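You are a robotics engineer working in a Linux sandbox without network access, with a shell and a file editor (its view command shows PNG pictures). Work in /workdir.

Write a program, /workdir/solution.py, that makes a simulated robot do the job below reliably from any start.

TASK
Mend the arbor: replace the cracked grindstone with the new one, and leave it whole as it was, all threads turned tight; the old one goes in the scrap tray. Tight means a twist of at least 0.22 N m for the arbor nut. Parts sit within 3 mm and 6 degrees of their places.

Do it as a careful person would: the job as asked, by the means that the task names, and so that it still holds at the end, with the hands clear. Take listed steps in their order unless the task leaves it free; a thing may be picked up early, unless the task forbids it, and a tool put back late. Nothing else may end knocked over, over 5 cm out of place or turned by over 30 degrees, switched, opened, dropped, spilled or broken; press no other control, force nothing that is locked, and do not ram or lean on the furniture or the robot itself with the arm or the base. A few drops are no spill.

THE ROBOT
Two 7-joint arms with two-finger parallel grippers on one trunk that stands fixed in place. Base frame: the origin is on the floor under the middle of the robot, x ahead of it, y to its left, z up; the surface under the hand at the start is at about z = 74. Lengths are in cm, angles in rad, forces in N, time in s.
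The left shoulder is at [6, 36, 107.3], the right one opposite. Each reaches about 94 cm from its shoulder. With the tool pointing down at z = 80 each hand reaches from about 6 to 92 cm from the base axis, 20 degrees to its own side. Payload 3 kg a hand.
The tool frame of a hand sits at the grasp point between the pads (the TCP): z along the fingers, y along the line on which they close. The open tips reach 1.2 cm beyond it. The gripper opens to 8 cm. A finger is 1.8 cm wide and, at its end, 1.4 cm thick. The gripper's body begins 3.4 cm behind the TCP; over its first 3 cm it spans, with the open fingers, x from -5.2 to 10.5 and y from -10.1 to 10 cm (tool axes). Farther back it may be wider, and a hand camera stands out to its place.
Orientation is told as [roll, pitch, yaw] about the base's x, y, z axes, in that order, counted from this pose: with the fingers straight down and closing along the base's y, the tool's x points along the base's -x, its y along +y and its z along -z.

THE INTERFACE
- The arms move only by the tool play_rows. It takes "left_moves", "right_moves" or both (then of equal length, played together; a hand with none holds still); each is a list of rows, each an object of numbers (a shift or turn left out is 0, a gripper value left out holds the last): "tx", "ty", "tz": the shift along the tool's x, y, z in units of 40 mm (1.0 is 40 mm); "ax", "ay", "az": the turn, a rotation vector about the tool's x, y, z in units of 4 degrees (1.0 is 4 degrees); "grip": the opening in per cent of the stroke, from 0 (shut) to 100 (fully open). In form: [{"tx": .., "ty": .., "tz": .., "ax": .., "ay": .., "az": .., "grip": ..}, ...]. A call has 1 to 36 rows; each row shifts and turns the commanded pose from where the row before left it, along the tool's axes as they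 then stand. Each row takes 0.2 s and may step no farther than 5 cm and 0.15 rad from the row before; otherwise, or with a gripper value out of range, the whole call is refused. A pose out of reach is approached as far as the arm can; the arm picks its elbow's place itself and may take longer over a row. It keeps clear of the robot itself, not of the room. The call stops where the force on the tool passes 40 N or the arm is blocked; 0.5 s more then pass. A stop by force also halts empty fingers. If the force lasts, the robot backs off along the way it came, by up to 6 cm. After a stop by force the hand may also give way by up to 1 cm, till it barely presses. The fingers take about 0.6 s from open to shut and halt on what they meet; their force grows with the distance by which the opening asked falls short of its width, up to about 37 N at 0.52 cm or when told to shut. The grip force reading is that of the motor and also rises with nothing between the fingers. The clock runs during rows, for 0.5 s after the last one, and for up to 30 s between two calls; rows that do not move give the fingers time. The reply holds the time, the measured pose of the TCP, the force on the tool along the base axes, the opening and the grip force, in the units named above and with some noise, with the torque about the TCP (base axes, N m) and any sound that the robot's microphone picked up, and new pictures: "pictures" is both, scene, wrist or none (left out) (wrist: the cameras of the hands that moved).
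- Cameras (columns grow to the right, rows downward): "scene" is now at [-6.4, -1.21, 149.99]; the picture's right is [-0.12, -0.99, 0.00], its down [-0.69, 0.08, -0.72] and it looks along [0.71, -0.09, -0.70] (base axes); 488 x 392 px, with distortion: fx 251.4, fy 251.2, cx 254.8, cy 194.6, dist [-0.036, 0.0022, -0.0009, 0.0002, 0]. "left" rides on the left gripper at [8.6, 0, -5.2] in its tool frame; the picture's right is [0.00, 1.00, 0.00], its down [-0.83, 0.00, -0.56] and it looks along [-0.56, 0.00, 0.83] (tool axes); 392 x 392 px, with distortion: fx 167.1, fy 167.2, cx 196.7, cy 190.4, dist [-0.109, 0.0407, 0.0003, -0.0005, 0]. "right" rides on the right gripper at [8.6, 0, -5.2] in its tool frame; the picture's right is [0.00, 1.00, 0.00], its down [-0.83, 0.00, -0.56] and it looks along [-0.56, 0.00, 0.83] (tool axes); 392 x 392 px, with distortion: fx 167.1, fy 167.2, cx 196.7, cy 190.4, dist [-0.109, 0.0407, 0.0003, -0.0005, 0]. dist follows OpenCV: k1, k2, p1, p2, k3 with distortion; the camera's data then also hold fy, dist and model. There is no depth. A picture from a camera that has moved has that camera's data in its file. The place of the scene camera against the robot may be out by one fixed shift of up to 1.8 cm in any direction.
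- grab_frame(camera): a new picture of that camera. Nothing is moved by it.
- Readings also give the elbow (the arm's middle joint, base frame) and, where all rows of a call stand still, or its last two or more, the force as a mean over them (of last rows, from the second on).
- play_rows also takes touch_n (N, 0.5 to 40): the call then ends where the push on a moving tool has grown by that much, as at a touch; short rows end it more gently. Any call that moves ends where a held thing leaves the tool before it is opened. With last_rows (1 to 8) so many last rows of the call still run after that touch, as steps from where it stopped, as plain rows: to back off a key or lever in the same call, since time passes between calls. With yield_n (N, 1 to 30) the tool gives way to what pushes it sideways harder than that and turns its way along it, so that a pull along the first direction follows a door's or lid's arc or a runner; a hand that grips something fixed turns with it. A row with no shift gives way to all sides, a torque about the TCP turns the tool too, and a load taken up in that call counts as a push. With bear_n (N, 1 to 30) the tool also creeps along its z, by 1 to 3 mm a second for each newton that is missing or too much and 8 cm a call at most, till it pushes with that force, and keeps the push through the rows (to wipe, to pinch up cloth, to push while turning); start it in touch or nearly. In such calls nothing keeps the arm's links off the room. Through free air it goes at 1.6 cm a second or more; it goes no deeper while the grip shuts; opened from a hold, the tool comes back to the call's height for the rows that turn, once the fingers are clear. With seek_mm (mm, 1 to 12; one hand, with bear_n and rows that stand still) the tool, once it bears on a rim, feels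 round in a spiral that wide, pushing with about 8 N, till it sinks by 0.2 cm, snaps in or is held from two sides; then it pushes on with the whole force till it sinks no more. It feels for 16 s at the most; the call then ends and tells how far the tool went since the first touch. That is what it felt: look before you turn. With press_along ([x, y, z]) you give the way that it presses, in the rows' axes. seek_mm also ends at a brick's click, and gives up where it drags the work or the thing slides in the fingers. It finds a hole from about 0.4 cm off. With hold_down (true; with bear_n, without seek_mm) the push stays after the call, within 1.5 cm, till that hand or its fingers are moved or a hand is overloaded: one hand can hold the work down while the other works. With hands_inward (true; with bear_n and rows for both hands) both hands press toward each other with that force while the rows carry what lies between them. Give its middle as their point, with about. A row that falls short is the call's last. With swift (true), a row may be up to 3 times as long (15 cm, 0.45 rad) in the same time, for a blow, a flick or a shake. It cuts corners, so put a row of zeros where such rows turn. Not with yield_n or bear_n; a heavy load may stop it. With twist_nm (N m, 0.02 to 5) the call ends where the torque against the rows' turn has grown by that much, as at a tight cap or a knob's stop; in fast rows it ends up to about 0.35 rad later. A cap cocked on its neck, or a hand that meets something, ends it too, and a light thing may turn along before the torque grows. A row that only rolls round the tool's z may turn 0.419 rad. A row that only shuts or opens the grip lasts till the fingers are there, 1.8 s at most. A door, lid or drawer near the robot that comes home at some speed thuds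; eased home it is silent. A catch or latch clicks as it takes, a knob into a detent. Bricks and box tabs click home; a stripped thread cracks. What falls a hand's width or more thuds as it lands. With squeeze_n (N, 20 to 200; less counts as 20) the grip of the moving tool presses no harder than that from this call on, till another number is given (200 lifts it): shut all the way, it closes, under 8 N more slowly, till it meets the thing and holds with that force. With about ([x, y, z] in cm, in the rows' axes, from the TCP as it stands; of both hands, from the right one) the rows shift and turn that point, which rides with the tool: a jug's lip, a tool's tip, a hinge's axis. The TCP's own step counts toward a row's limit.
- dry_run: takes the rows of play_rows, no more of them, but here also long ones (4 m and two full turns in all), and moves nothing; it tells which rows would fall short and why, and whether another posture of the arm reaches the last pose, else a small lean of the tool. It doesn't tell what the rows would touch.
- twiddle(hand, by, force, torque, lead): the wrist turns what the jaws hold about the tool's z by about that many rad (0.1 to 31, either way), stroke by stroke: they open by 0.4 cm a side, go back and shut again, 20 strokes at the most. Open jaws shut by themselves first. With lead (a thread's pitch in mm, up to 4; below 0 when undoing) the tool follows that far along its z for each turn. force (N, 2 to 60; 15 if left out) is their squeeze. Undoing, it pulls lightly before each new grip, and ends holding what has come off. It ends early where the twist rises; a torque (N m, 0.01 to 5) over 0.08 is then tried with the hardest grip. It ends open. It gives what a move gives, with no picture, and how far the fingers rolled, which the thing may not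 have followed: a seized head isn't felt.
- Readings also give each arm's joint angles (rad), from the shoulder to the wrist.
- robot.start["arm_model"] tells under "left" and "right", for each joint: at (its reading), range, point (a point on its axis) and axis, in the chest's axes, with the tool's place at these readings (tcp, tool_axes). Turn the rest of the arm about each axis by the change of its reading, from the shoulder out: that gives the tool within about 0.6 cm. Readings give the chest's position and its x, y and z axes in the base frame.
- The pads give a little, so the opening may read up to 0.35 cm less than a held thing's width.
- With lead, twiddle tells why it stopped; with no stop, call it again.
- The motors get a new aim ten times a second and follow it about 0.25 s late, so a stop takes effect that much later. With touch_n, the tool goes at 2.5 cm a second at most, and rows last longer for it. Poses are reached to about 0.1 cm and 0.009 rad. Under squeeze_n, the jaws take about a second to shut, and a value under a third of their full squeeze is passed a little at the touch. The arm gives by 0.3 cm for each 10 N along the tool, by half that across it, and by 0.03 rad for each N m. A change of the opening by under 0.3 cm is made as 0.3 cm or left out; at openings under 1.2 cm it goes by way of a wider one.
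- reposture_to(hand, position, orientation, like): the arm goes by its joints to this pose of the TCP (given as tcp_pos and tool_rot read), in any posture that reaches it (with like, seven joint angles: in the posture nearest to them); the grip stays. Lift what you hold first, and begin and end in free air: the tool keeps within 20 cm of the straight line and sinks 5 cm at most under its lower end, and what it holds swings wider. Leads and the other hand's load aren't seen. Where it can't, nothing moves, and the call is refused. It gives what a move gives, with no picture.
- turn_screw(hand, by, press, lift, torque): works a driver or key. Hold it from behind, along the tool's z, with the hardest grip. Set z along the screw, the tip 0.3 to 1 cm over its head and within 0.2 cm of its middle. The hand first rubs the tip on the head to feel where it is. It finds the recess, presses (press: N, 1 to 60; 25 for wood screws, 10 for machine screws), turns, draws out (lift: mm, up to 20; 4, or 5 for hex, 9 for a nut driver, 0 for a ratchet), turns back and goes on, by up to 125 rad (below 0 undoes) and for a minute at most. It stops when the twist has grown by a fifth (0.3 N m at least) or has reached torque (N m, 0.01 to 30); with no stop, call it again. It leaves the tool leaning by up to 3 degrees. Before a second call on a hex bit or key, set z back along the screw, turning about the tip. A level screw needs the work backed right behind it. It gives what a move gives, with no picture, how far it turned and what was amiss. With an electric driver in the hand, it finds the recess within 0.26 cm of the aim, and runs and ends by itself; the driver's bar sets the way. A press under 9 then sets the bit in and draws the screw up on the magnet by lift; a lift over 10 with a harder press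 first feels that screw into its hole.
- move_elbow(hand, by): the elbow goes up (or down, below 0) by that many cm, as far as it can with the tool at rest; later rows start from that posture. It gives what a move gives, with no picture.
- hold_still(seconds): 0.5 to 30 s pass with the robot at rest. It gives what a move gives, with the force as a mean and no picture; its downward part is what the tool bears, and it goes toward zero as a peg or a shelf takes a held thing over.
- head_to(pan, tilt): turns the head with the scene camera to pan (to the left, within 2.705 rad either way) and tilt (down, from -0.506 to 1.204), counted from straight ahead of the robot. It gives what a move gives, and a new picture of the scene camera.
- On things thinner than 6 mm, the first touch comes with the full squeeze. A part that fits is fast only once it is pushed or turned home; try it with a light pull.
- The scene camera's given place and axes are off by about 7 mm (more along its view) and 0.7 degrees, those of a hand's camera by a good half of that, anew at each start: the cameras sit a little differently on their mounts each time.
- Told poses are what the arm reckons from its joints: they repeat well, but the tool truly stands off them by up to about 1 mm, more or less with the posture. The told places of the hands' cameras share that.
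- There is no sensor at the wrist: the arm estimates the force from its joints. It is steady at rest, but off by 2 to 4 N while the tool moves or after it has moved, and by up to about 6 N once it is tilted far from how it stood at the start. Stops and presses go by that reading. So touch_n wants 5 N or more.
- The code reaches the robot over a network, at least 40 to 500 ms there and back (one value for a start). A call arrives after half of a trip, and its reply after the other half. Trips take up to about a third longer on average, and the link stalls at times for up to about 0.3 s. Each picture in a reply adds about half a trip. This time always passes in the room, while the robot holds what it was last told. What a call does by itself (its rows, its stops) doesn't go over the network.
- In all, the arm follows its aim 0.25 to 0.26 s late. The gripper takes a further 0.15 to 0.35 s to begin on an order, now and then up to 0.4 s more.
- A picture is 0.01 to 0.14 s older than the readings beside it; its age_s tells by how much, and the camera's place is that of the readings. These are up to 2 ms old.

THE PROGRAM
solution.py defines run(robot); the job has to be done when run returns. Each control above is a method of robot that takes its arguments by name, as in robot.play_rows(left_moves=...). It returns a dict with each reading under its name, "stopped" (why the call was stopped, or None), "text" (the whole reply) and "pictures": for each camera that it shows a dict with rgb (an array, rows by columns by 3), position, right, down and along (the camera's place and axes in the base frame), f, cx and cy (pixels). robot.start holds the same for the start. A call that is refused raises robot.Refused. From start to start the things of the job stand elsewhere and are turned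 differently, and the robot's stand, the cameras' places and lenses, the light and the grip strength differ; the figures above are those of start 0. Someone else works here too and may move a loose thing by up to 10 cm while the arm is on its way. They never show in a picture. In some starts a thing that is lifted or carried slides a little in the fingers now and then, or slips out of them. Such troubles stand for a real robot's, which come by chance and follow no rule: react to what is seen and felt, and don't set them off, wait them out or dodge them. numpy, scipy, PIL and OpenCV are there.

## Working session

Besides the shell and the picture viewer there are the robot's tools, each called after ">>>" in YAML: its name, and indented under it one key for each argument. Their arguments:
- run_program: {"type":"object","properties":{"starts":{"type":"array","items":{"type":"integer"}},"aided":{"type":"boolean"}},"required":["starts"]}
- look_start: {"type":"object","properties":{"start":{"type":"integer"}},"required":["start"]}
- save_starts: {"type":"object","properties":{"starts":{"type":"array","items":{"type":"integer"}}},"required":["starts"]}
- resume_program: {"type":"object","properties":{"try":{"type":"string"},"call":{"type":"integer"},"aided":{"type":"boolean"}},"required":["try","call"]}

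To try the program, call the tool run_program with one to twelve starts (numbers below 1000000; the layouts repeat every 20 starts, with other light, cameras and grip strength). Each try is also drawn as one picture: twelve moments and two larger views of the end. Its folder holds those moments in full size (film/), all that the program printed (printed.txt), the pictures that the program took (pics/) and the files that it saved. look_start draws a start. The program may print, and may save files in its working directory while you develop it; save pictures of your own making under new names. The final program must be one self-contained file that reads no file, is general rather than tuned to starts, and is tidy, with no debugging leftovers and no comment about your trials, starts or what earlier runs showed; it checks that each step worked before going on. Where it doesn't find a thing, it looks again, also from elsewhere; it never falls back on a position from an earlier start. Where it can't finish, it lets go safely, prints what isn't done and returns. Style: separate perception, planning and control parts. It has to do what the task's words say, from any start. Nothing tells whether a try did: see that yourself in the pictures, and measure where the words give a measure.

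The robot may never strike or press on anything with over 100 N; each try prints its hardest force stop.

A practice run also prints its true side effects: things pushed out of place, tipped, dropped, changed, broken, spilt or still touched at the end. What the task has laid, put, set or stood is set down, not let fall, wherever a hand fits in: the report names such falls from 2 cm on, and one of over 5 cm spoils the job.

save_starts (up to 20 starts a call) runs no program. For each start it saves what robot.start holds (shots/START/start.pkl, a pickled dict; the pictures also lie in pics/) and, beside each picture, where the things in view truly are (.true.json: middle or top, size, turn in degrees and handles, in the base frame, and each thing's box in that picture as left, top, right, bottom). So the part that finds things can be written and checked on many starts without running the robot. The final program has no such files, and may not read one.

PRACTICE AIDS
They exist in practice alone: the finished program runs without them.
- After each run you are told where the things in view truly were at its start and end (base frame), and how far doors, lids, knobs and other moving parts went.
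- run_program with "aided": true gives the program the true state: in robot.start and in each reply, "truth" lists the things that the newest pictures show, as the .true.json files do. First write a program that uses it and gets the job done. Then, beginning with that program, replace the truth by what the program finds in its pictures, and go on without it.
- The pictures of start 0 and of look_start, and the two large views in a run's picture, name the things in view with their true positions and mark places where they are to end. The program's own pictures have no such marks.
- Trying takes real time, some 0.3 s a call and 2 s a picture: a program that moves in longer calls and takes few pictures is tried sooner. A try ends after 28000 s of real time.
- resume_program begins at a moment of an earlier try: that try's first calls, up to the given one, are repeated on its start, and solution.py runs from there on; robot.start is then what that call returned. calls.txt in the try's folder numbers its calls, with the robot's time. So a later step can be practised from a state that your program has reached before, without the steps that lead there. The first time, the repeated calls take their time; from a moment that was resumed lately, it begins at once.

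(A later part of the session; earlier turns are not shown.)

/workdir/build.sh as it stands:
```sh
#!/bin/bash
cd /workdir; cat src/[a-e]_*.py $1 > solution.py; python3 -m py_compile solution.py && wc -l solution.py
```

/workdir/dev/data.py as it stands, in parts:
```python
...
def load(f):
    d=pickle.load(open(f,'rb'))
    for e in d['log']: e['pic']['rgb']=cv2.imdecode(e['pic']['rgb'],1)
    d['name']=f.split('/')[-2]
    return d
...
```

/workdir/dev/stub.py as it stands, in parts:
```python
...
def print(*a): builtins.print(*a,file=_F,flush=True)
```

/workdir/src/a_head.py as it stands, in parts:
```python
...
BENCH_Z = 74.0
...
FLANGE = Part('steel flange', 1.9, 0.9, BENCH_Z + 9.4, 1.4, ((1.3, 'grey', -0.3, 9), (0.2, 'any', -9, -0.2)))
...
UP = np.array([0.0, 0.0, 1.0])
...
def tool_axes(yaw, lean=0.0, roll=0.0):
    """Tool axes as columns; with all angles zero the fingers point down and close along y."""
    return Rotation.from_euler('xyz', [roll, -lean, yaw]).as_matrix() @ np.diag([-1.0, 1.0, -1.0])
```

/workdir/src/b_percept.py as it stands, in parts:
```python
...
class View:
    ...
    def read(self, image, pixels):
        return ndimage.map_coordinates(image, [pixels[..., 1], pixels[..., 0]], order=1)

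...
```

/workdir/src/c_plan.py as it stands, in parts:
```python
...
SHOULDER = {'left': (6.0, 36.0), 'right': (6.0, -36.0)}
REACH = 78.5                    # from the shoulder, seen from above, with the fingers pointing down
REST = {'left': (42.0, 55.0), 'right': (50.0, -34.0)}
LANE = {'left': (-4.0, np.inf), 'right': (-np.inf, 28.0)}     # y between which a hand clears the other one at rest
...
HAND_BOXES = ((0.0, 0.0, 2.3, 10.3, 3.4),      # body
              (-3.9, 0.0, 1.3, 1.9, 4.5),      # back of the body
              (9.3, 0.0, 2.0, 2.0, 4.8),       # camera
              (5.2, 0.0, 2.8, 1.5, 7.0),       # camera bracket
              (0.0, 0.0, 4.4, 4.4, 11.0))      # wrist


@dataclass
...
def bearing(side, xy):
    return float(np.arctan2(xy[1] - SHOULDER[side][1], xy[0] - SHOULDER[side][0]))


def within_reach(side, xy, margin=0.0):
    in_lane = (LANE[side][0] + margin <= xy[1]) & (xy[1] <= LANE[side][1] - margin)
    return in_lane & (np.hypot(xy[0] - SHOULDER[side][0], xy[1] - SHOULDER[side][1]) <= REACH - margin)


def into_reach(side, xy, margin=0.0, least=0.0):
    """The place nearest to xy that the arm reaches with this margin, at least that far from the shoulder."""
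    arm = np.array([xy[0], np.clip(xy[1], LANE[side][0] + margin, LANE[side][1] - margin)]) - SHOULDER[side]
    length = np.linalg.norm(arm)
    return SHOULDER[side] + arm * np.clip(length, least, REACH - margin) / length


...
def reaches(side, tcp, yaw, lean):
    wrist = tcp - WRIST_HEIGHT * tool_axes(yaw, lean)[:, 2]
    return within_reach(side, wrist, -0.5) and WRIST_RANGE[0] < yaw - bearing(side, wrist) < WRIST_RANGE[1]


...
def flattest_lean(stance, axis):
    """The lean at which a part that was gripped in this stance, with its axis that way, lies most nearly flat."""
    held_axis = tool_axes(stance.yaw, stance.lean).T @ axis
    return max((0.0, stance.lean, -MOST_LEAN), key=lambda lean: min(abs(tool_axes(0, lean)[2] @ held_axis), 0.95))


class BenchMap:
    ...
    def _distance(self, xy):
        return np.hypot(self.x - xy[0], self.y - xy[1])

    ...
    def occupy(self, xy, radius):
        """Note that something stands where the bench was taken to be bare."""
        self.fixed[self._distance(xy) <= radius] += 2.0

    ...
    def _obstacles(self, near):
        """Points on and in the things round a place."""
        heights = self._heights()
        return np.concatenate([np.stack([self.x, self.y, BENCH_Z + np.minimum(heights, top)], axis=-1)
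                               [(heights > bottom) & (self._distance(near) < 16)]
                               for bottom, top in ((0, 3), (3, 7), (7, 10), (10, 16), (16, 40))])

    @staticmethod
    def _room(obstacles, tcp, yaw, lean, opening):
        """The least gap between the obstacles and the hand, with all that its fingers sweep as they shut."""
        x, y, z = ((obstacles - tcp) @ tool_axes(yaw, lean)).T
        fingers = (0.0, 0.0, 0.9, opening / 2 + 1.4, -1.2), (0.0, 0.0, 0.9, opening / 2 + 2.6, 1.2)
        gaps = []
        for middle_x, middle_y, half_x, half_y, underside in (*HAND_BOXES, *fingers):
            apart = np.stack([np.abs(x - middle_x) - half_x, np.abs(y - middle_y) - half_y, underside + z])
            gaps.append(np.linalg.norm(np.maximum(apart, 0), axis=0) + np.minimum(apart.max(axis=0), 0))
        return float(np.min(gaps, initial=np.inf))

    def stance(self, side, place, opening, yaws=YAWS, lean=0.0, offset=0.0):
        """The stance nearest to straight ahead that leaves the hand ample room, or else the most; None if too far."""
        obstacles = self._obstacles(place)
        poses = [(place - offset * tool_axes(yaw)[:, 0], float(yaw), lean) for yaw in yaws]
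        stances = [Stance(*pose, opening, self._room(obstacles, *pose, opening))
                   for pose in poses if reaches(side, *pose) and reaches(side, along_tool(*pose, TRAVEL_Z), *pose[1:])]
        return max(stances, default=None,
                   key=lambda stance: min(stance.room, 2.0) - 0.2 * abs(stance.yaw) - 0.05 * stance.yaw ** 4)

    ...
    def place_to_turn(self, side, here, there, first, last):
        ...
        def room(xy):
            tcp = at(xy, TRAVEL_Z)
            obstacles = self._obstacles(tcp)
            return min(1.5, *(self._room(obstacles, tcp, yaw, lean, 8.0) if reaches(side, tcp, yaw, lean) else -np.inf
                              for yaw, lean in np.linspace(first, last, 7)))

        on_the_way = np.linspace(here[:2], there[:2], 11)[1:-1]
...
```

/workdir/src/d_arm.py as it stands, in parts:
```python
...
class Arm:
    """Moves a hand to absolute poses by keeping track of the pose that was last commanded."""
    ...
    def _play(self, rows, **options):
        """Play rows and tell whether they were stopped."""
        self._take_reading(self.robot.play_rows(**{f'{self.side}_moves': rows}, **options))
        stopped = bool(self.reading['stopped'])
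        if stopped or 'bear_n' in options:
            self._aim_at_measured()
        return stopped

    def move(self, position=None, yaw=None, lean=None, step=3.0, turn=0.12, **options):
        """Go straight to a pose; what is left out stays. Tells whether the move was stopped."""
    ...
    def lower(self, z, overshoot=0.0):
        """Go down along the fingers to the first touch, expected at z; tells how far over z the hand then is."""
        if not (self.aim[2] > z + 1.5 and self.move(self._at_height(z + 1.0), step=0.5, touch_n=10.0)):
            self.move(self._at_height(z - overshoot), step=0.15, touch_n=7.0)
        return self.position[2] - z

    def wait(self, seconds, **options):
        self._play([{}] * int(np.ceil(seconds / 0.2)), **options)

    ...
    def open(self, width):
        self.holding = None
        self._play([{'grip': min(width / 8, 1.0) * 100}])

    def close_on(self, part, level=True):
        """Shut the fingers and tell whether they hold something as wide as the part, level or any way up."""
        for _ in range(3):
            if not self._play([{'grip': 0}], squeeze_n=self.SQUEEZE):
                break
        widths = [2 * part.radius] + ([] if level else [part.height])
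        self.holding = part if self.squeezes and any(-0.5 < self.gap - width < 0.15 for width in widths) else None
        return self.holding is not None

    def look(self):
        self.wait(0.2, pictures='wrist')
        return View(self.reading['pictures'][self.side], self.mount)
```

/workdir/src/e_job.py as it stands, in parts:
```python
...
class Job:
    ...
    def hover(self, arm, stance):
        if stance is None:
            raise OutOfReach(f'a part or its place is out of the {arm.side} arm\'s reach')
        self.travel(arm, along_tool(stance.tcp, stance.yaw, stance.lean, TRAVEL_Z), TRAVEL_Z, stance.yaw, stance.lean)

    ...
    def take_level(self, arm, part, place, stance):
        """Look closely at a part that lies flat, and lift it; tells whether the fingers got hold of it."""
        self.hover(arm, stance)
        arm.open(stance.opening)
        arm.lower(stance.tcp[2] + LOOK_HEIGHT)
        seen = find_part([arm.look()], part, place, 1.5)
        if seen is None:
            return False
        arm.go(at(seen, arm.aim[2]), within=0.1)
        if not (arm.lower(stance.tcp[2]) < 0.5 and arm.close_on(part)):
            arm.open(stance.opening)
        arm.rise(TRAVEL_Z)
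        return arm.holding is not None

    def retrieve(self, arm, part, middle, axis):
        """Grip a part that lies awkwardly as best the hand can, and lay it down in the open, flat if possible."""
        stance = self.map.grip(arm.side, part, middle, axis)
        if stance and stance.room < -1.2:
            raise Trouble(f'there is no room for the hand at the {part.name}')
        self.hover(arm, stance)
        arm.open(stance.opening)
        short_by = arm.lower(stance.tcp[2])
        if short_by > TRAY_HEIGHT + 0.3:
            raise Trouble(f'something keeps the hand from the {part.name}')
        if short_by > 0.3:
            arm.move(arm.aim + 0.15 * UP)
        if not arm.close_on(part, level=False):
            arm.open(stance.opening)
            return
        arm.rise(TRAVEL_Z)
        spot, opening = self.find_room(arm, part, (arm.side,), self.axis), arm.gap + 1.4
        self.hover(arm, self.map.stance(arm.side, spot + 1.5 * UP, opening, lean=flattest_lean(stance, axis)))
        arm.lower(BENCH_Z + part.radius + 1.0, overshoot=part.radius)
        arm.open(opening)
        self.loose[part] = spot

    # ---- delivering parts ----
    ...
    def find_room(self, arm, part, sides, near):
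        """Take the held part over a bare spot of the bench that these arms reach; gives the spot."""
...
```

```bash
cd /workdir && sed -n 105,135p runs/054_start22/notes.txt | cut -c1-260; echo; sed -n 320,332p runs/054_start22/calls.txt | cut -c1-400; echo; sed -n 115,145p runs/054_start59/notes.txt | cut -c1-260;  sed -n 340,350p runs/054_start59/calls.txt | cut -c1-300
```

```text
300 > retrieve right steel flange [ 66.87 -15.55  75.16] [-0.35 -0.01  0.94]
302    hover right Stance[ 66.27 -15.55  75.72] yaw 0.0 lean 0.42 open 5.2 room 0.4 -> None
304    lower 75.72 -> 1.16
306    close_on steel flange False gap 0.00 -> False
309    find_part steel flange [ 59.59 -15.37  74.  ] 14 -> [ 67.51 -15.58  74.  ]
311    hover right Stance[ 68.51 -15.58  91.1 ] yaw 0.0 lean 0.00 open 8.0 room 3.7 -> None
313    hover right Stance[ 69.51 -21.58  91.1 ] yaw 0.0 lean 0.00 open 8.0 room 3.4 -> None
315    hover right Stance[ 74.51 -15.58  91.1 ] yaw 0.0 lean 0.00 open 8.0 room 3.7 -> None
317    hover right Stance[69.51 -9.58 91.1 ] yaw 0.0 lean 0.00 open 8.0 room 3.5 -> None
319    hover right Stance[ 62.51 -15.58  91.1 ] yaw 0.0 lean 0.00 open 8.0 room 8.3 -> None
320    de 1.81 [ 66.89 -15.53   0.08   0.31  -3.01]
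320    fit_pose steel flange [ 67.51 -15.58  74.  ] -> [[ 66.89 -15.53  75.09],[-0.31 -0.04  0.95]]
320 ## truth [([66.9, -15.6, 75.0], 18)] rel [-4.65  0.47] Stance[ 66.29 -15.53  75.73] yaw 0.0 lean 0.42 open 5.2 room 0.4
320 > retrieve right steel flange [ 66.89 -15.53  75.09] [-0.31 -0.04  0.95]
322    hover right Stance[ 66.29 -15.53  75.73] yaw 0.0 lean 0.42 open 5.2 room 0.4 -> None
325    lower 75.73 -> 0.64
327    STOP stopped in row 1 (right hand): the force on the tool passed its limit at 112 N (the readin [65.94, -15.43, 76.64]
328    close_on steel flange False gap 0.00 -> False
331    find_part steel flange [ 59.32 -15.45  74.  ] 14 -> [ 67.07 -16.28  74.  ]
333    hover right Stance[ 68.07 -16.28  91.1 ] yaw 0.0 lean 0.00 open 8.0 room 3.9 -> None
335    hover right Stance[ 69.07 -22.28  91.1 ] yaw 0.0 lean 0.00 open 8.0 room 3.6 -> None
337    hover right Stance[ 74.07 -16.28  91.1 ] yaw 0.0 lean 0.00 open 8.0 room 3.5 -> None
339    hover right Stance[ 69.07 -10.28  91.1 ] yaw 0.0 lean 0.00 open 8.0 room 3.5 -> None
341    hover right Stance[ 62.07 -16.28  91.1 ] yaw 0.0 lean 0.00 open 8.0 room 8.7 -> None
342    de 1.81 [ 66.54 -16.25   0.05   0.34  -3.12]
342    fit_pose steel flange [ 67.07 -16.28  74.  ] -> [[ 66.54 -16.25  75.11],[-0.34 -0.01  0.94]]
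342 ## truth [([66.5, -16.3, 74.9], 16)] rel [-5.01 -0.25] Stance[ 65.94 -16.25  75.7 ] yaw 0.0 lean 0.42 open 5.2 room 0.7
342 > retrieve right steel flange [ 66.54 -16.25  75.11] [-0.34 -0.01  0.94]
344    hover right Stance[ 65.94 -16.25  75.7 ] yaw 0.0 lean 0.42 open 5.2 room 0.7 -> None
347    lower 75.70 -> 0.14
348    close_on steel flange False gap 3.71 -> True

320 582.0 s play_rows
321 586.8 s play_rows
322 587.8 s play_rows
323 588.7 s play_rows
324 595.7 s play_rows
325 597.6 s play_rows
326 598.4 s play_rows
327 599.9 s play_rows
328 601.1 s play_rows
329 602.4 s play_rows
330 604.6 s play_rows
331 605.4 s play_rows
332 607.1 s play_rows

315 ## DROP cracked grindstone at [-2.95  7.87]
318    find_part cracked grindstone [63.58 -3.09 74.  ] 14 -> [77.08 -1.35 74.  ]
320    hover right Stance[75.85 -2.42 91.1 ] yaw 0.0 lean 0.00 open 8.0 room 8.3 -> None
322    hover right Stance[78.15 -7.71 91.1 ] yaw 0.0 lean 0.00 open 8.0 room 6.3 -> None
324    hover right Stance[76.84 -4.56 91.1 ] yaw 0.0 lean 0.00 open 8.0 room 7.5 -> None
328    hover right Stance[73.73  1.67 91.1 ] yaw 0.0 lean 0.00 open 8.0 room 9.3 -> None
330    hover right Stance[72.08 -1.35 91.1 ] yaw 0.0 lean 0.00 open 8.0 room 6.8 -> None
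331    de 1.23 [77.06 -1.4   0.01  0.01 -2.07]
331    fit_pose cracked grindstone [77.08 -1.35 74.  ] -> [[77.06 -1.4  75.3 ],[-0.01 -0.01  1.  ]]
331 ## truth [] rel [10.55  9.63] Stance[77.06 -1.4  75.67] yaw 0.2 lean 0.42 open 7.0 room 0.4
331 > retrieve right cracked grindstone [77.06 -1.4  75.3 ] [-0.01 -0.01  1.  ]
333    hover right Stance[77.06 -1.4  75.67] yaw 0.2 lean 0.42 open 7.0 room 0.4 -> None
336    lower 75.67 -> -0.01
337    close_on cracked grindstone False gap 5.60 -> True
341    hover right Stance[ 53.57 -29.57  76.7 ] yaw 0.0 lean 0.00 open 6.6 room 3.6 -> None
342    is_bare [ 53.57 -29.57  74.  ] 3.80 -> True
344    hover right Stance[ 53.57 -29.57  75.5 ] yaw 0.0 lean 0.42 open 7.0 room 2.8 -> None
345    STOP stopped in row 25 (right hand): the arm was blocked (forearm on something outside); the co [51.21, -29.44, 80.53]
345    lower 77.80 -> 2.73
350    hover right Stance[ 53.57 -29.57  76.7 ] yaw 0.0 lean 0.00 open 7.4 room 3.3 -> None
353    lower 81.70 -> 0.05
354    find_part cracked grindstone [ 53.57 -29.57  74.  ] 1.50 -> None
354    take_level right cracked grindstone [ 53.57 -29.57  74.  ] Stance[ 53.57 -29.57  76.7 ] yaw 0.0 lean 0.00 open 7.4 room 3.3 -> False
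356    find_part cracked grindstone [ 53.55 -29.64  74.  ] 14 -> [ 51.45 -29.68  74.  ]
357    hover right Stance[ 51.45 -29.68  76.7 ] yaw 0.0 lean 0.00 open 7.4 room 3.8 -> None
360    lower 81.70 -> 0.25
361    find_part cracked grindstone [ 51.45 -29.68  74.  ] 1.50 -> [ 51.46 -29.68  74.  ]
365    lower 76.70 -> 0.03
367    take_level right cracked grindstone [ 51.45 -29.68  74.  ] Stance[ 51.45 -29.68  76.7 ] yaw 0.0 lean 0.00 open 7.4 room 3.8 -> True
370    hover right Stance[60.36  4.63 77.1 ] yaw -0.1 lean 0.00 open 6.6 room 1.5 -> None
374    lower 77.10 -> 0.01
340 686.6 s play_rows
341 688.1 s play_rows
342 689.1 s play_rows
343 691.2 s play_rows
344 692.4 s play_rows
345 698.0 s play_rows
346 699.5 s play_rows
347 701.6 s play_rows
348 703.0 s play_rows
349 704.8 s play_rows
350 705.9 s play_rows
```

```bash
cd /workdir && grep END runs/054_start59/notes.txt; cat > dev/t_close.py <<'EOF'


def run(robot):
    A = Arm(robot, 'right')
    print('at', A.position, A.gap, A.reading['right_force'])
    for opening in np.arange(A.gap - 0.4, 1.2, -0.4):
        s = A._play([{'grip': opening / 8 * 100}], squeeze_n=60.0)
        r = A.reading
        print('%.2f' % opening, A.position, A.gap, r['right_grasp_force'], r['right_force'], r['t'], r['stopped'])
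        if s or A.gap > opening + 0.3:
            break
    print(A.close_on(FLANGE, False), A.position, A.gap, A.reading['right_force'], A.reading['stopped'])
    A.move(A.aim + 3 * UP, step=1)
    print(A.position, A.gap)
EOF
./build.sh dev/t_close.py
```

```text
724 END twist 0.16 0.5 0.47 0.55 0.42 0.35 0.28 grasp (41.7,)
724 END 1479.6 elbow [-42.99] cpu 30.731091849
1181 solution.py
```

>>> resume_program:
  try: "054_start22"
  call: 326
  aided: true

```text
start 22: the program ran to its end; ended at 611 s after 11 calls; force stops 0; side effects: none; picture: runs/055_start22/film.png
truly, at the start (base frame, cm): new grindstone middle [60.7, -36.8, 75.2], turned -76.0 degrees; steel flange middle [71.5, -16.0, 83.8], turned -90.0 degrees; spacer sleeve middle [71.5, -16.0, 85.0], turned -90.0 degrees; arbor nut middle [71.5, -16.0, 86.4], turned -90.0 degrees; cracked grindstone middle [71.5, -16.0, 82.1], turned -90.0 degrees; arbor tray top [60.0, -3.7, 74.4], turned -68.0 degrees
truly, at the end (base frame, cm): steel flange middle [71.5, -16.0, 80.5], turned -89.0 degrees; new grindstone middle [60.7, -36.8, 75.2], turned -76.0 degrees; steel flange middle [66.9, -15.9, 75.0], turned -97.0 degrees; arbor nut middle [70.6, -32.5, 74.7], turned -123.0 degrees; cracked grindstone middle [71.5, -16.0, 82.2], turned -85.0 degrees; arbor tray top [59.7, -3.3, 74.4], turned -66.0 degrees; scrap tray middle [59.7, -3.3, 75.5], turned -66.0 degrees; leaflet middle [92.3, -26.2, 87.3], turned -88.0 degrees; brown mailer front wall middle [55.2, 57.0, 74.1], turned to -0.0 degrees (shut 90.0, open 0.0); polish bar middle [64.0, 23.5, 74.8], turned 3.0 degrees; brown mailer right front ear middle [55.3, 44.9, 74.1], turned to -0.0 degrees (shut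 90.0, open 0.0); brown mailer left front ear middle [55.3, 69.2, 74.1], turned to -0.0 degrees (shut 90.0, open 0.0); dressing stick middle [79.5, 23.5, 74.8], turned -4.0 degrees; brown mailer middle [64.7, 57.0, 74.1], turned -90.0 degrees; brown mailer right outer wall middle [64.7, 43.5, 74.1], turned to -0.0 degrees (shut 90.0, open 0.0)
truly, parts that move: brown mailer right front ear turns from 90 (shut) to 0 (open) degrees: -0 at the start, -0 to -0 on the way, -0 at the end; brown mailer front wall turns from 90 (shut) to 0 (open) degrees: -0 at the start, -0 to -0 on the way, -0 at the end; brown mailer left front ear turns from 90 (shut) to 0 (open) degrees: -0 at the start, -0 to -0 on the way, -0 at the end; brown mailer right outer wall turns from 90 (shut) to 0 (open) degrees: -0 at the start, -0 to -0 on the way, -0 at the end; brown mailer right inner wall turns from 90 (shut) to 0 (open) degrees: 0 at the start, 0 to 0 on the way, 0 at the end; brown mailer right wall top turns from 90 (shut) to 0 (open) degrees: 0 at the start, 0 to 0 on the way, 0 at the end; brown mailer right back ear turns from 90 (shut) to 0 (open) degrees: 0 at the start, 0 to 0 on the way, 0 at the end
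at [ 65.98 -15.61  76.34] 5.17 [-2.2, -2.8, -2.0]
4.77 [ 65.96 -15.66  76.37] 4.78 0.1 [-3.8, -1.0, -3.0] 599.6 None
4.37 [ 65.97 -15.66  76.4 ] 4.38 0.0 [-4.6, -2.1, -2.7] 600.7 None
3.97 [ 65.96 -15.65  76.42] 3.98 0.0 [-2.2, -3.6, -3.9] 601.7 None
3.57 [ 65.97 -15.57  76.48] 3.6 0.1 [-3.3, -2.3, -1.3] 602.9 None
3.17 [ 65.98 -15.54  76.52] 3.2 0.0 [-1.9, -2.8, -0.1] 604.2 None
2.77 [ 65.95 -15.68  76.56] 2.81 0.1 [-3.9, -2.6, 0.0] 605.4 None
2.37 [ 65.96 -15.59  76.55] 2.41 0.0 [-3.1, -3.2, 1.5] 606.6 None
1.97 [ 65.97 -15.56  76.55] 2.02 0.6 [-3.3, -3.2, 0.7] 607.6 None
1.57 [ 65.97 -15.55  76.54] 1.62 0.2 [-3.2, -3.5, 0.9] 608.6 None
False [ 65.98 -15.58  76.55] 0.0 [-4.9, -2.9, 1.9] None
[ 66.11 -15.69  79.5 ] 0.0
```

```bash
cd /workdir && cat > dev/t_block.py <<'EOF'


def run(robot):
    r = robot.start
    print(r['text'])
    r = robot.head_to(pan=-0.7, tilt=0.9)
    A = Arm(robot, 'right')
    A.wait(0.2, pictures='both')
EOF
./build.sh dev/t_block.py; python3 - <<'EOF'
import pickle,numpy as np,glob
p=sorted(glob.glob('/workdir/shots/*/start.pkl'))[0]
s=pickle.load(open(p,'rb'))
m=s['arm_model']['right']
print(m.keys() if isinstance(m,dict) else type(m))
import pprint; pprint.pprint(m)
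EOF
```

```text
1175 solution.py
dict_keys(['at', 'range', 'point', 'axis', 'slides', 'tcp', 'tool_axes'])
{'at': [0.03578, -0.35814, 0.08151, 2.40751, 0.03368, 1.0924, 0.09983],
 'axis': [[0.0, 0.0, 1.0],
          [-0.0359, 0.9994, 0.0],
          [-0.3503, -0.0126, 0.9365],
          [-0.1119, 0.9933, -0.0285],
          [0.8831, 0.0863, -0.4612],
          [-0.0965, 0.9953, 0.0014],
          [-0.001, 0.0013, -1.0]],
 'point': [[6.0, -36.0, 0.0],
           [6.0, -36.0, 0.0],
           [-5.07, -36.4, 29.59],
           [2.6, -35.45, 32.48],
           [40.27, -31.5, 22.08],
           [40.27, -31.5, 22.08],
           [49.02, -30.64, 11.37]],
 'range': [[-2.86234, 2.86234],
           [-1.72788, 1.72788],
           [-2.86234, 2.86234],
           [0.10472, 3.03687],
           [-2.86234, 2.86234],
           [-0.57596, 3.12414],
           [-3.64774, 2.07694]],
 'slides': [False, False, False, False, False, False, False],
 'tcp': [49.01, -30.63, 1.37],
 'tool_axes': [[-1.0, 0.0032, 0.0011],
               [0.0032, 1.0, 0.0013],
               [-0.001, 0.0013, -1.0]]}
```

>>> resume_program:
  try: "054_start59"
  call: 345
  aided: true

```text
start 59: the program ran to its end; ended at 701 s after 2 calls; force stops 0; side effects: arbor worn is still touched; picture: runs/056_start59/film.png
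truly, at the start (base frame, cm): new grindstone middle [62.5, -23.4, 75.2], turned -42.0 degrees; steel flange middle [66.5, -11.0, 83.8], turned -90.0 degrees; arbor nut middle [66.5, -11.0, 86.4], turned -90.0 degrees; cracked grindstone middle [66.5, -11.0, 82.1], turned -90.0 degrees; arbor tray top [60.8, 3.8, 74.4], turned -58.0 degrees; scrap tray middle [60.8, 3.8, 75.5], turned -58.0 degrees; polish bar middle [59.0, 28.5, 74.8], turned 3.0 degrees
truly, at the end (base frame, cm): 
truly, parts that move: brown mailer right inner wall turns from 90 (shut) to 0 (open) degrees: 0 at the start, 0 to 0 on the way, 0 at the end; brown mailer right wall top turns from 90 (shut) to 0 (open) degrees: 0 at the start, 0 to 0 on the way, 0 at the end; brown mailer right front ear turns from 90 (shut) to 0 (open) degrees: -0 at the start, -0 to -0 on the way, -0 at the end; brown mailer right outer wall turns from 90 (shut) to 0 (open) degrees: -0 at the start, -0 to -0 on the way, -0 at the end; brown mailer front wall turns from 90 (shut) to 0 (open) degrees: -0 at the start, -0 to -0 on the way, -0 at the end; brown mailer left front ear turns from 90 (shut) to 0 (open) degrees: -0 at the start, -0 to -0 on the way, -0 at the end; brown mailer left outer wall turns from 90 (shut) to 0 (open) degrees: -0 at the start, -0 to -0 on the way, -0 at the end
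t: 698.0
left_tcp_pos: [41.99, 55.0, 109.95]
left_tool_rot: [0.0, -0.002, 0.0]
left_force: [0.2, -0.1, 0.7]
left_moment: [-0.04, -0.12, 0.01]
left_finger_gap: 8.0
left_grasp_force: 0.0
left_joint angles: [0.04, -0.513, -0.469, 2.452, -0.244, 1.164, -0.278]
left_elbow: [-2.91, 40.09, 138.41]
right_tcp_pos: [51.22, -29.45, 80.54]
right_tool_rot: [0.002, -0.42, 0.0]
right_force: [-0.6, -1.1, -0.9]
right_moment: [0.12, 0.04, -0.04]
right_finger_gap: 5.6
right_grasp_force: 42.1
right_joint angles: [-0.576, 0.415, 0.534, 2.438, -2.07, 0.175, 1.918]
right_elbow: [24.39, -43.01, 133.38]
right joints allow a turn about the tool's z of: [0.873, -6.283]
the right forearm leant on something, up to 15 N
chest position: [-0.01, 0.05, 107.3]
chest axes: [[1.0, 0.0, 0.0], [0.0, 1.0, -0.0005], [0.0, 0.0005, 1.0]]
head pan, tilt: [-0.073, 0.791]
stops so far: 1
stopped in row 25 (right hand): the arm was blocked (forearm on something outside); the commanded pose is now the measured one
```

```bash
cd /workdir && ls runs/056_start59/pics runs/056_start59/film | head -40
```

```text
runs/056_start59/film:
00_0s.png
01_23s.png
02_66s.png
03_92s.png
04_132s.png
05_174s.png
06_254s.png
07_325s.png
08_447s.png
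09_557s.png
10_700s.png
11_701s.png

runs/056_start59/pics:
395_scene.json
395_scene.png
396_right.json
396_right.png
396_scene.json
396_scene.png
```

View /workdir/runs/056_start59/film.png

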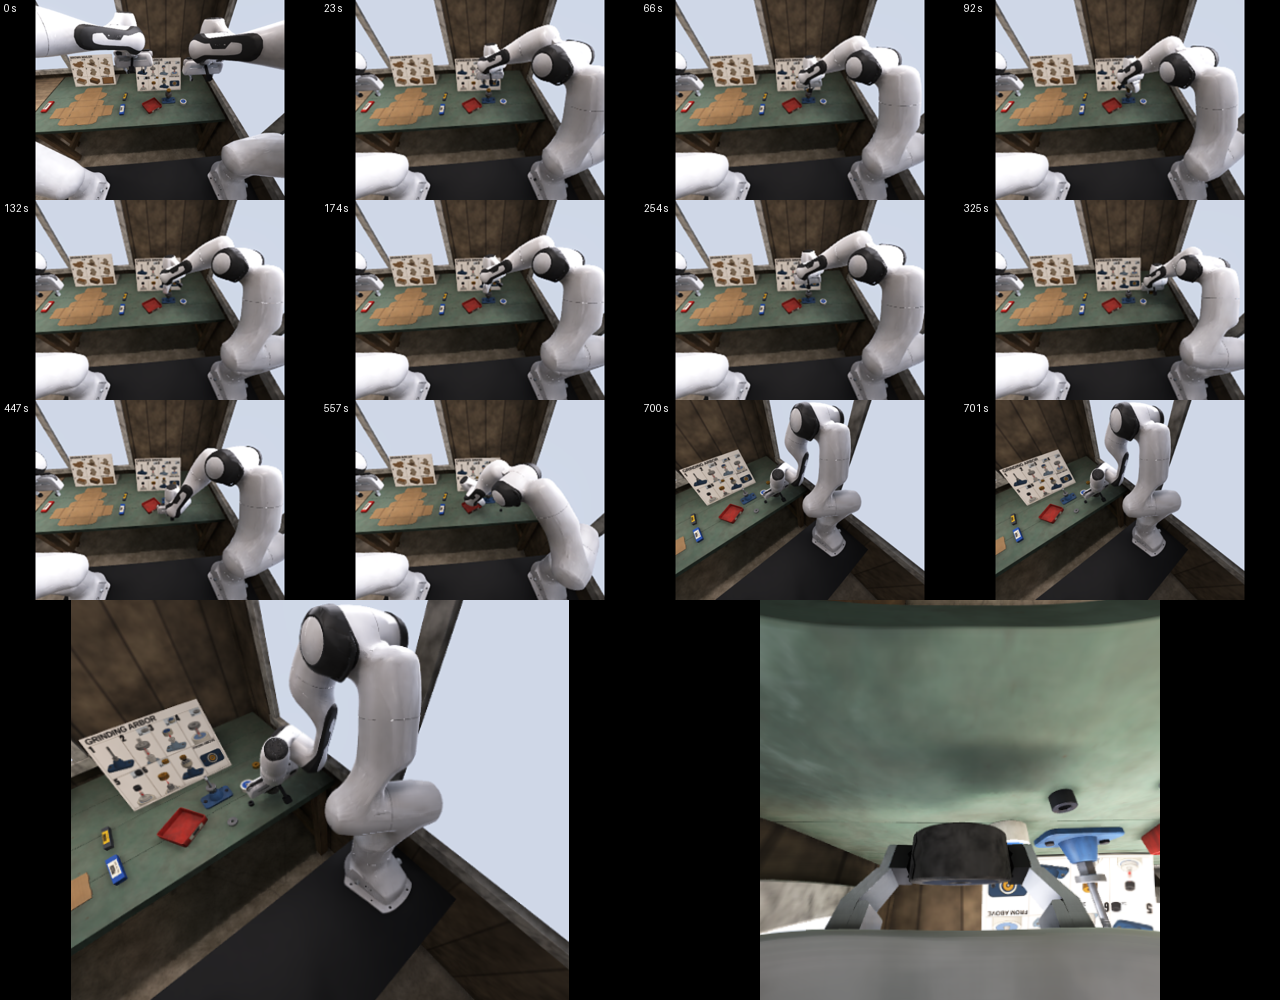

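```bash
cd /workdir && python3 - <<'EOF'
import numpy as np
L1=np.hypot(3.4,32.48); L2=np.hypot(37.87,10.4)
a1=np.arctan2(-3.44,32.48)  # elbow direction from vertical at q2=-0.358
def ik(d,z,lean):
    t=np.array([np.sin(lean),-np.cos(lean)]); r=np.array([np.cos(lean),np.sin(lean)])
    W=np.array([d,z-107.3])-20.7*t-8.8*r
    D=np.linalg.norm(W)
    cb=(L2**2+D**2-L1**2)/(2*L2*D)
    if abs(cb)>1: return None
    below=np.arccos(cb)-np.arctan2(W[1],W[0])+0.21
    inner=np.arccos((L1**2+L2**2-D**2)/(2*L1*L2))
    return np.pi/2-below-lean, inner
print('check',ik(43.3,108.67,0))
q40=2.4075; in0=ik(43.3,108.67,0)[1]
for lean in (0,0.42,-0.42):
  for z in (75.5,91.1,105):
    print(lean,z,' '.join('%d:%s'%(d,'--' if ik(d,z,lean) is None else '%.2f/%.2f'%(ik(d,z,lean)[0],q40+in0-ik(d,z,lean)[1])) for d in range(25,86,5)))
EOF
```

```text
check (np.float64(1.0924231796488457), np.float64(1.1991611479293531))
0 75.5 25:-0.22/3.08 30:-0.10/2.95 35:0.00/2.81 40:0.10/2.67 45:0.19/2.51 50:0.28/2.35 55:0.38/2.17 60:0.48/1.98 65:0.58/1.77 70:0.71/1.52 75:0.86/1.20 80:-- 85:--
0 91.1 25:0.67/3.17 30:0.59/3.02 35:0.56/2.87 40:0.57/2.72 45:0.60/2.56 50:0.64/2.39 55:0.69/2.21 60:0.76/2.02 65:0.84/1.81 70:0.94/1.57 75:1.07/1.26 80:1.31/0.72 85:--
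0 105 25:1.23/2.93 30:1.12/2.83 35:1.04/2.70 40:1.00/2.57 45:0.99/2.42 50:1.00/2.26 55:1.02/2.09 60:1.07/1.90 65:1.13/1.68 70:1.22/1.42 75:1.36/1.07 80:-- 85:--
0.42 75.5 25:-1.13/3.12 30:-0.92/3.03 35:-0.76/2.93 40:-0.63/2.80 45:-0.51/2.67 50:-0.40/2.53 55:-0.29/2.37 60:-0.18/2.21 65:-0.08/2.03 70:0.03/1.83 75:0.16/1.60 80:0.30/1.31 85:0.52/0.87
0.42 91.1 25:0.22/3.45 30:-0.03/3.27 35:-0.08/3.12 40:-0.08/2.96 45:-0.05/2.81 50:-0.00/2.65 55:0.05/2.49 60:0.12/2.32 65:0.19/2.13 70:0.27/1.94 75:0.37/1.71 80:0.49/1.45 85:0.65/1.09
0.42 105 25:0.99/3.21 30:0.73/3.11 35:0.57/2.99 40:0.48/2.86 45:0.43/2.72 50:0.42/2.57 55:0.43/2.42 60:0.45/2.25 65:0.50/2.07 70:0.55/1.87 75:0.63/1.64 80:0.74/1.36 85:0.90/0.96
-0.42 75.5 25:0.46/2.86 30:0.55/2.71 35:0.64/2.55 40:0.72/2.39 45:0.81/2.22 50:0.91/2.03 55:1.01/1.82 60:1.13/1.58 65:1.27/1.28 70:1.50/0.79 75:-- 80:-- 85:--
-0.42 91.1 25:1.05/2.88 30:1.05/2.73 35:1.06/2.57 40:1.10/2.41 45:1.15/2.24 50:1.21/2.05 55:1.28/1.84 60:1.37/1.60 65:1.50/1.31 70:1.70/0.84 75:-- 80:-- 85:--
-0.42 105 25:1.52/2.69 30:1.48/2.56 35:1.46/2.41 40:1.46/2.26 45:1.48/2.09 50:1.52/1.90 55:1.58/1.69 60:1.67/1.44 65:1.80/1.09 70:-- 75:-- 80:-- 85:--
```

```bash
cd /workdir && python3 - <<'EOF'
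import re
def sub(p,a,b):
    s=open(p).read(); assert s.count(a)==1,(p,a,s.count(a)); open(p,'w').write(s.replace(a,b))
P='src/c_plan.py'
sub(P,"REACH = 78.5                    # from the shoulder, seen from above, with the fingers pointing down\n",
      "LEAST_REACH, REACH = 30.0, 78.5    # from the shoulder, seen from above, with the fingers pointing down\n")
sub(P,"""              (0.0, 0.0, 4.4, 4.4, 11.0))      # wrist
""","""              (0.0, 0.0, 4.4, 4.4, 11.0))      # wrist
FOREARM_BOX = (0.0, 0.0, 10.0, 15.0, 16.0)     # swept where the wrist straightens and the forearm swings round it
""")
sub(P,"""    in_lane = (LANE[side][0] + margin <= xy[1]) & (xy[1] <= LANE[side][1] - margin)
    return in_lane & (np.hypot(xy[0] - SHOULDER[side][0], xy[1] - SHOULDER[side][1]) <= REACH - margin)
""","""    in_lane = (LANE[side][0] + margin <= xy[1]) & (xy[1] <= LANE[side][1] - margin)
    length = np.hypot(xy[0] - SHOULDER[side][0], xy[1] - SHOULDER[side][1])
    return in_lane & (LEAST_REACH + margin <= length) & (length <= REACH - margin)
""")
sub(P,"def into_reach(side, xy, margin=0.0, least=0.0):","def into_reach(side, xy, margin=0.0, least=LEAST_REACH):")
sub(P,'''    def _room(obstacles, tcp, yaw, lean, opening):
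        """The least gap between the obstacles and the hand, with all that its fingers sweep as they shut."""
        x, y, z = ((obstacles - tcp) @ tool_axes(yaw, lean)).T
        fingers = (0.0, 0.0, 0.9, opening / 2 + 1.4, -1.2), (0.0, 0.0, 0.9, opening / 2 + 2.6, 1.2)
        gaps = []
        for middle_x, middle_y, half_x, half_y, underside in (*HAND_BOXES, *fingers):
''','''    def _room(obstacles, side, tcp, yaw, lean, opening):
        """The least gap between the obstacles and the hand, with all that its fingers sweep as they shut."""
        x, y, z = ((obstacles - tcp) @ tool_axes(yaw, lean)).T
        fingers = (0.0, 0.0, 0.9, opening / 2 + 1.4, -1.2), (0.0, 0.0, 0.9, opening / 2 + 2.6, 1.2)
        forearm = [FOREARM_BOX] if lean * np.cos(yaw - bearing(side, tcp)) > 0.2 else []
        gaps = []
        for middle_x, middle_y, half_x, half_y, underside in (*HAND_BOXES, *fingers, *forearm):
''')
sub(P,"self._room(obstacles, *pose, opening))","self._room(obstacles, side, *pose, opening))")
sub(P,"""            return min(1.5, *(self._room(obstacles, tcp, yaw, lean, 8.0) if reaches(side, tcp, yaw, lean) else -np.inf
                              for yaw, lean in np.linspace(first, last, 7)))
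""","""            return min(1.5, *(self._room(obstacles, side, tcp, *turn, 8.0) if reaches(side, tcp, *turn) else -np.inf
                              for turn in np.linspace(first, last, 7)))
""")
sub(P,"(self._distance(near) < 16)]","(self._distance(near) < 20)]")
sub(P,"((0, 3), (3, 7), (7, 10), (10, 16), (16, 40))","((0, 3), (3, 7), (7, 10), (10, 16), (16, 40))")
D='src/d_arm.py'
sub(D,'''    def close_on(self, part, level=True):
''','''    def ease_shut(self):
        """Bring the fingers together in short steps till they meet something, so that they strike nothing."""
        for width in np.arange(self.gap - 0.4, 1.2, -0.4):
            if self._play([{'grip': width / 8 * 100}], squeeze_n=self.SQUEEZE) or self.gap > width + 0.2:
                return

    def close_on(self, part, level=True):
''')
E='src/e_job.py'
sub(E,'''        if not (arm.lower(stance.tcp[2]) < 0.5 and arm.close_on(part)):
            arm.open(stance.opening)
''','''        if not (arm.lower(stance.tcp[2]) < 0.5 and arm.ease_onto(part)):
            arm.open(stance.opening)
''')
sub(E,"        if not arm.close_on(part, level=False):","        if not arm.ease_onto(part, level=False):")
sub(E,'''        spot, opening = self.find_room(arm, part, (arm.side,), self.axis), arm.gap + 1.4
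        self.hover(arm, self.map.stance(arm.side, spot + 1.5 * UP, opening, lean=flattest_lean(stance, axis)))
        arm.lower(BENCH_Z + part.radius + 1.0, overshoot=part.radius)
        arm.open(opening)
        self.loose[part] = spot
''','''        self.lay_anyhow(arm, part, flattest_lean(stance, axis))

    def lay_anyhow(self, arm, part, lean):
        """Lay a part that is not held level on a bare spot of the bench, with the hand at that lean."""
        opening = arm.gap + 1.4
        while True:
            spot = self.find_room(arm, part, (arm.side,), self.axis)
            stance = self.map.stance(arm.side, spot + 1.5 * UP, opening, lean=lean)
            if stance and stance.room > 0.0:
                self.hover(arm, stance)
                if arm.lower(BENCH_Z + part.radius + 1.0, overshoot=part.radius) < 1.5:
                    arm.open(opening)
                    self.loose[part] = spot
                    return
            self.map.occupy(spot, part.radius + 1.0)
''')
sub(D,'''    def ease_shut(self):
        """Bring the fingers together in short steps till they meet something, so that they strike nothing."""
        for width in np.arange(self.gap - 0.4, 1.2, -0.4):
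            if self._play([{'grip': width / 8 * 100}], squeeze_n=self.SQUEEZE) or self.gap > width + 0.2:
                return

''','')
sub(D,'''    def look(self):
''','''    def ease_onto(self, part, level=True):
        """Close on a loose part in short steps, so that the fingers strike nothing on their way."""
        for width in np.arange(self.gap - 0.4, 1.2, -0.4):
            if self._play([{'grip': width / 8 * 100}], squeeze_n=self.SQUEEZE) or self.gap > width + 0.2:
                break
        return self.close_on(part, level)

    def look(self):
''')
EOF
sed -n 1,30p src/c_plan.py; ./build.sh
```

```text
# ======================================================================================================
# Planning
# ======================================================================================================

SHOULDER = {'left': (6.0, 36.0), 'right': (6.0, -36.0)}
LEAST_REACH, REACH = 30.0, 78.5    # from the shoulder, seen from above, with the fingers pointing down
REST = {'left': (42.0, 55.0), 'right': (50.0, -34.0)}
LANE = {'left': (-4.0, np.inf), 'right': (-np.inf, 28.0)}     # y between which a hand clears the other one at rest
WRIST_HEIGHT = 20.7             # of the wrist over the TCP
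WRIST_RANGE = (-1.85, 2.4)      # yaw of the hand against the bearing of its arm
YAWS = np.arange(-2.4, 2.81, 0.1)
SURVEY_Z = BENCH_Z + 31         # the hand is above everything on the bench
TRAVEL_Z = SHAFT_TIP_Z + 4.5    # a held part clears the arbor
MOST_LEAN = 0.42                # farther, the hand's camera would touch the bench
WALL_MARGIN = 4.0               # a window frame may stand out from a wall

# Boxes of the hand in tool axes: middle x and y, half length and width, height of the underside over the TCP.
HAND_BOXES = ((0.0, 0.0, 2.3, 10.3, 3.4),      # body
              (-3.9, 0.0, 1.3, 1.9, 4.5),      # back of the body
              (9.3, 0.0, 2.0, 2.0, 4.8),       # camera
              (5.2, 0.0, 2.8, 1.5, 7.0),       # camera bracket
              (0.0, 0.0, 4.4, 4.4, 11.0))      # wrist
FOREARM_BOX = (0.0, 0.0, 10.0, 15.0, 16.0)     # swept where the wrist straightens and the forearm swings round it


@dataclass
class Stance:
    """A pose of the hand with the opening of its fingers, and the least gap to its surroundings there."""
1187 solution.py
```

```bash
cd /workdir && ./build.sh "dev/trace.py dev/inject.py"
```

```text
1311 solution.py
```

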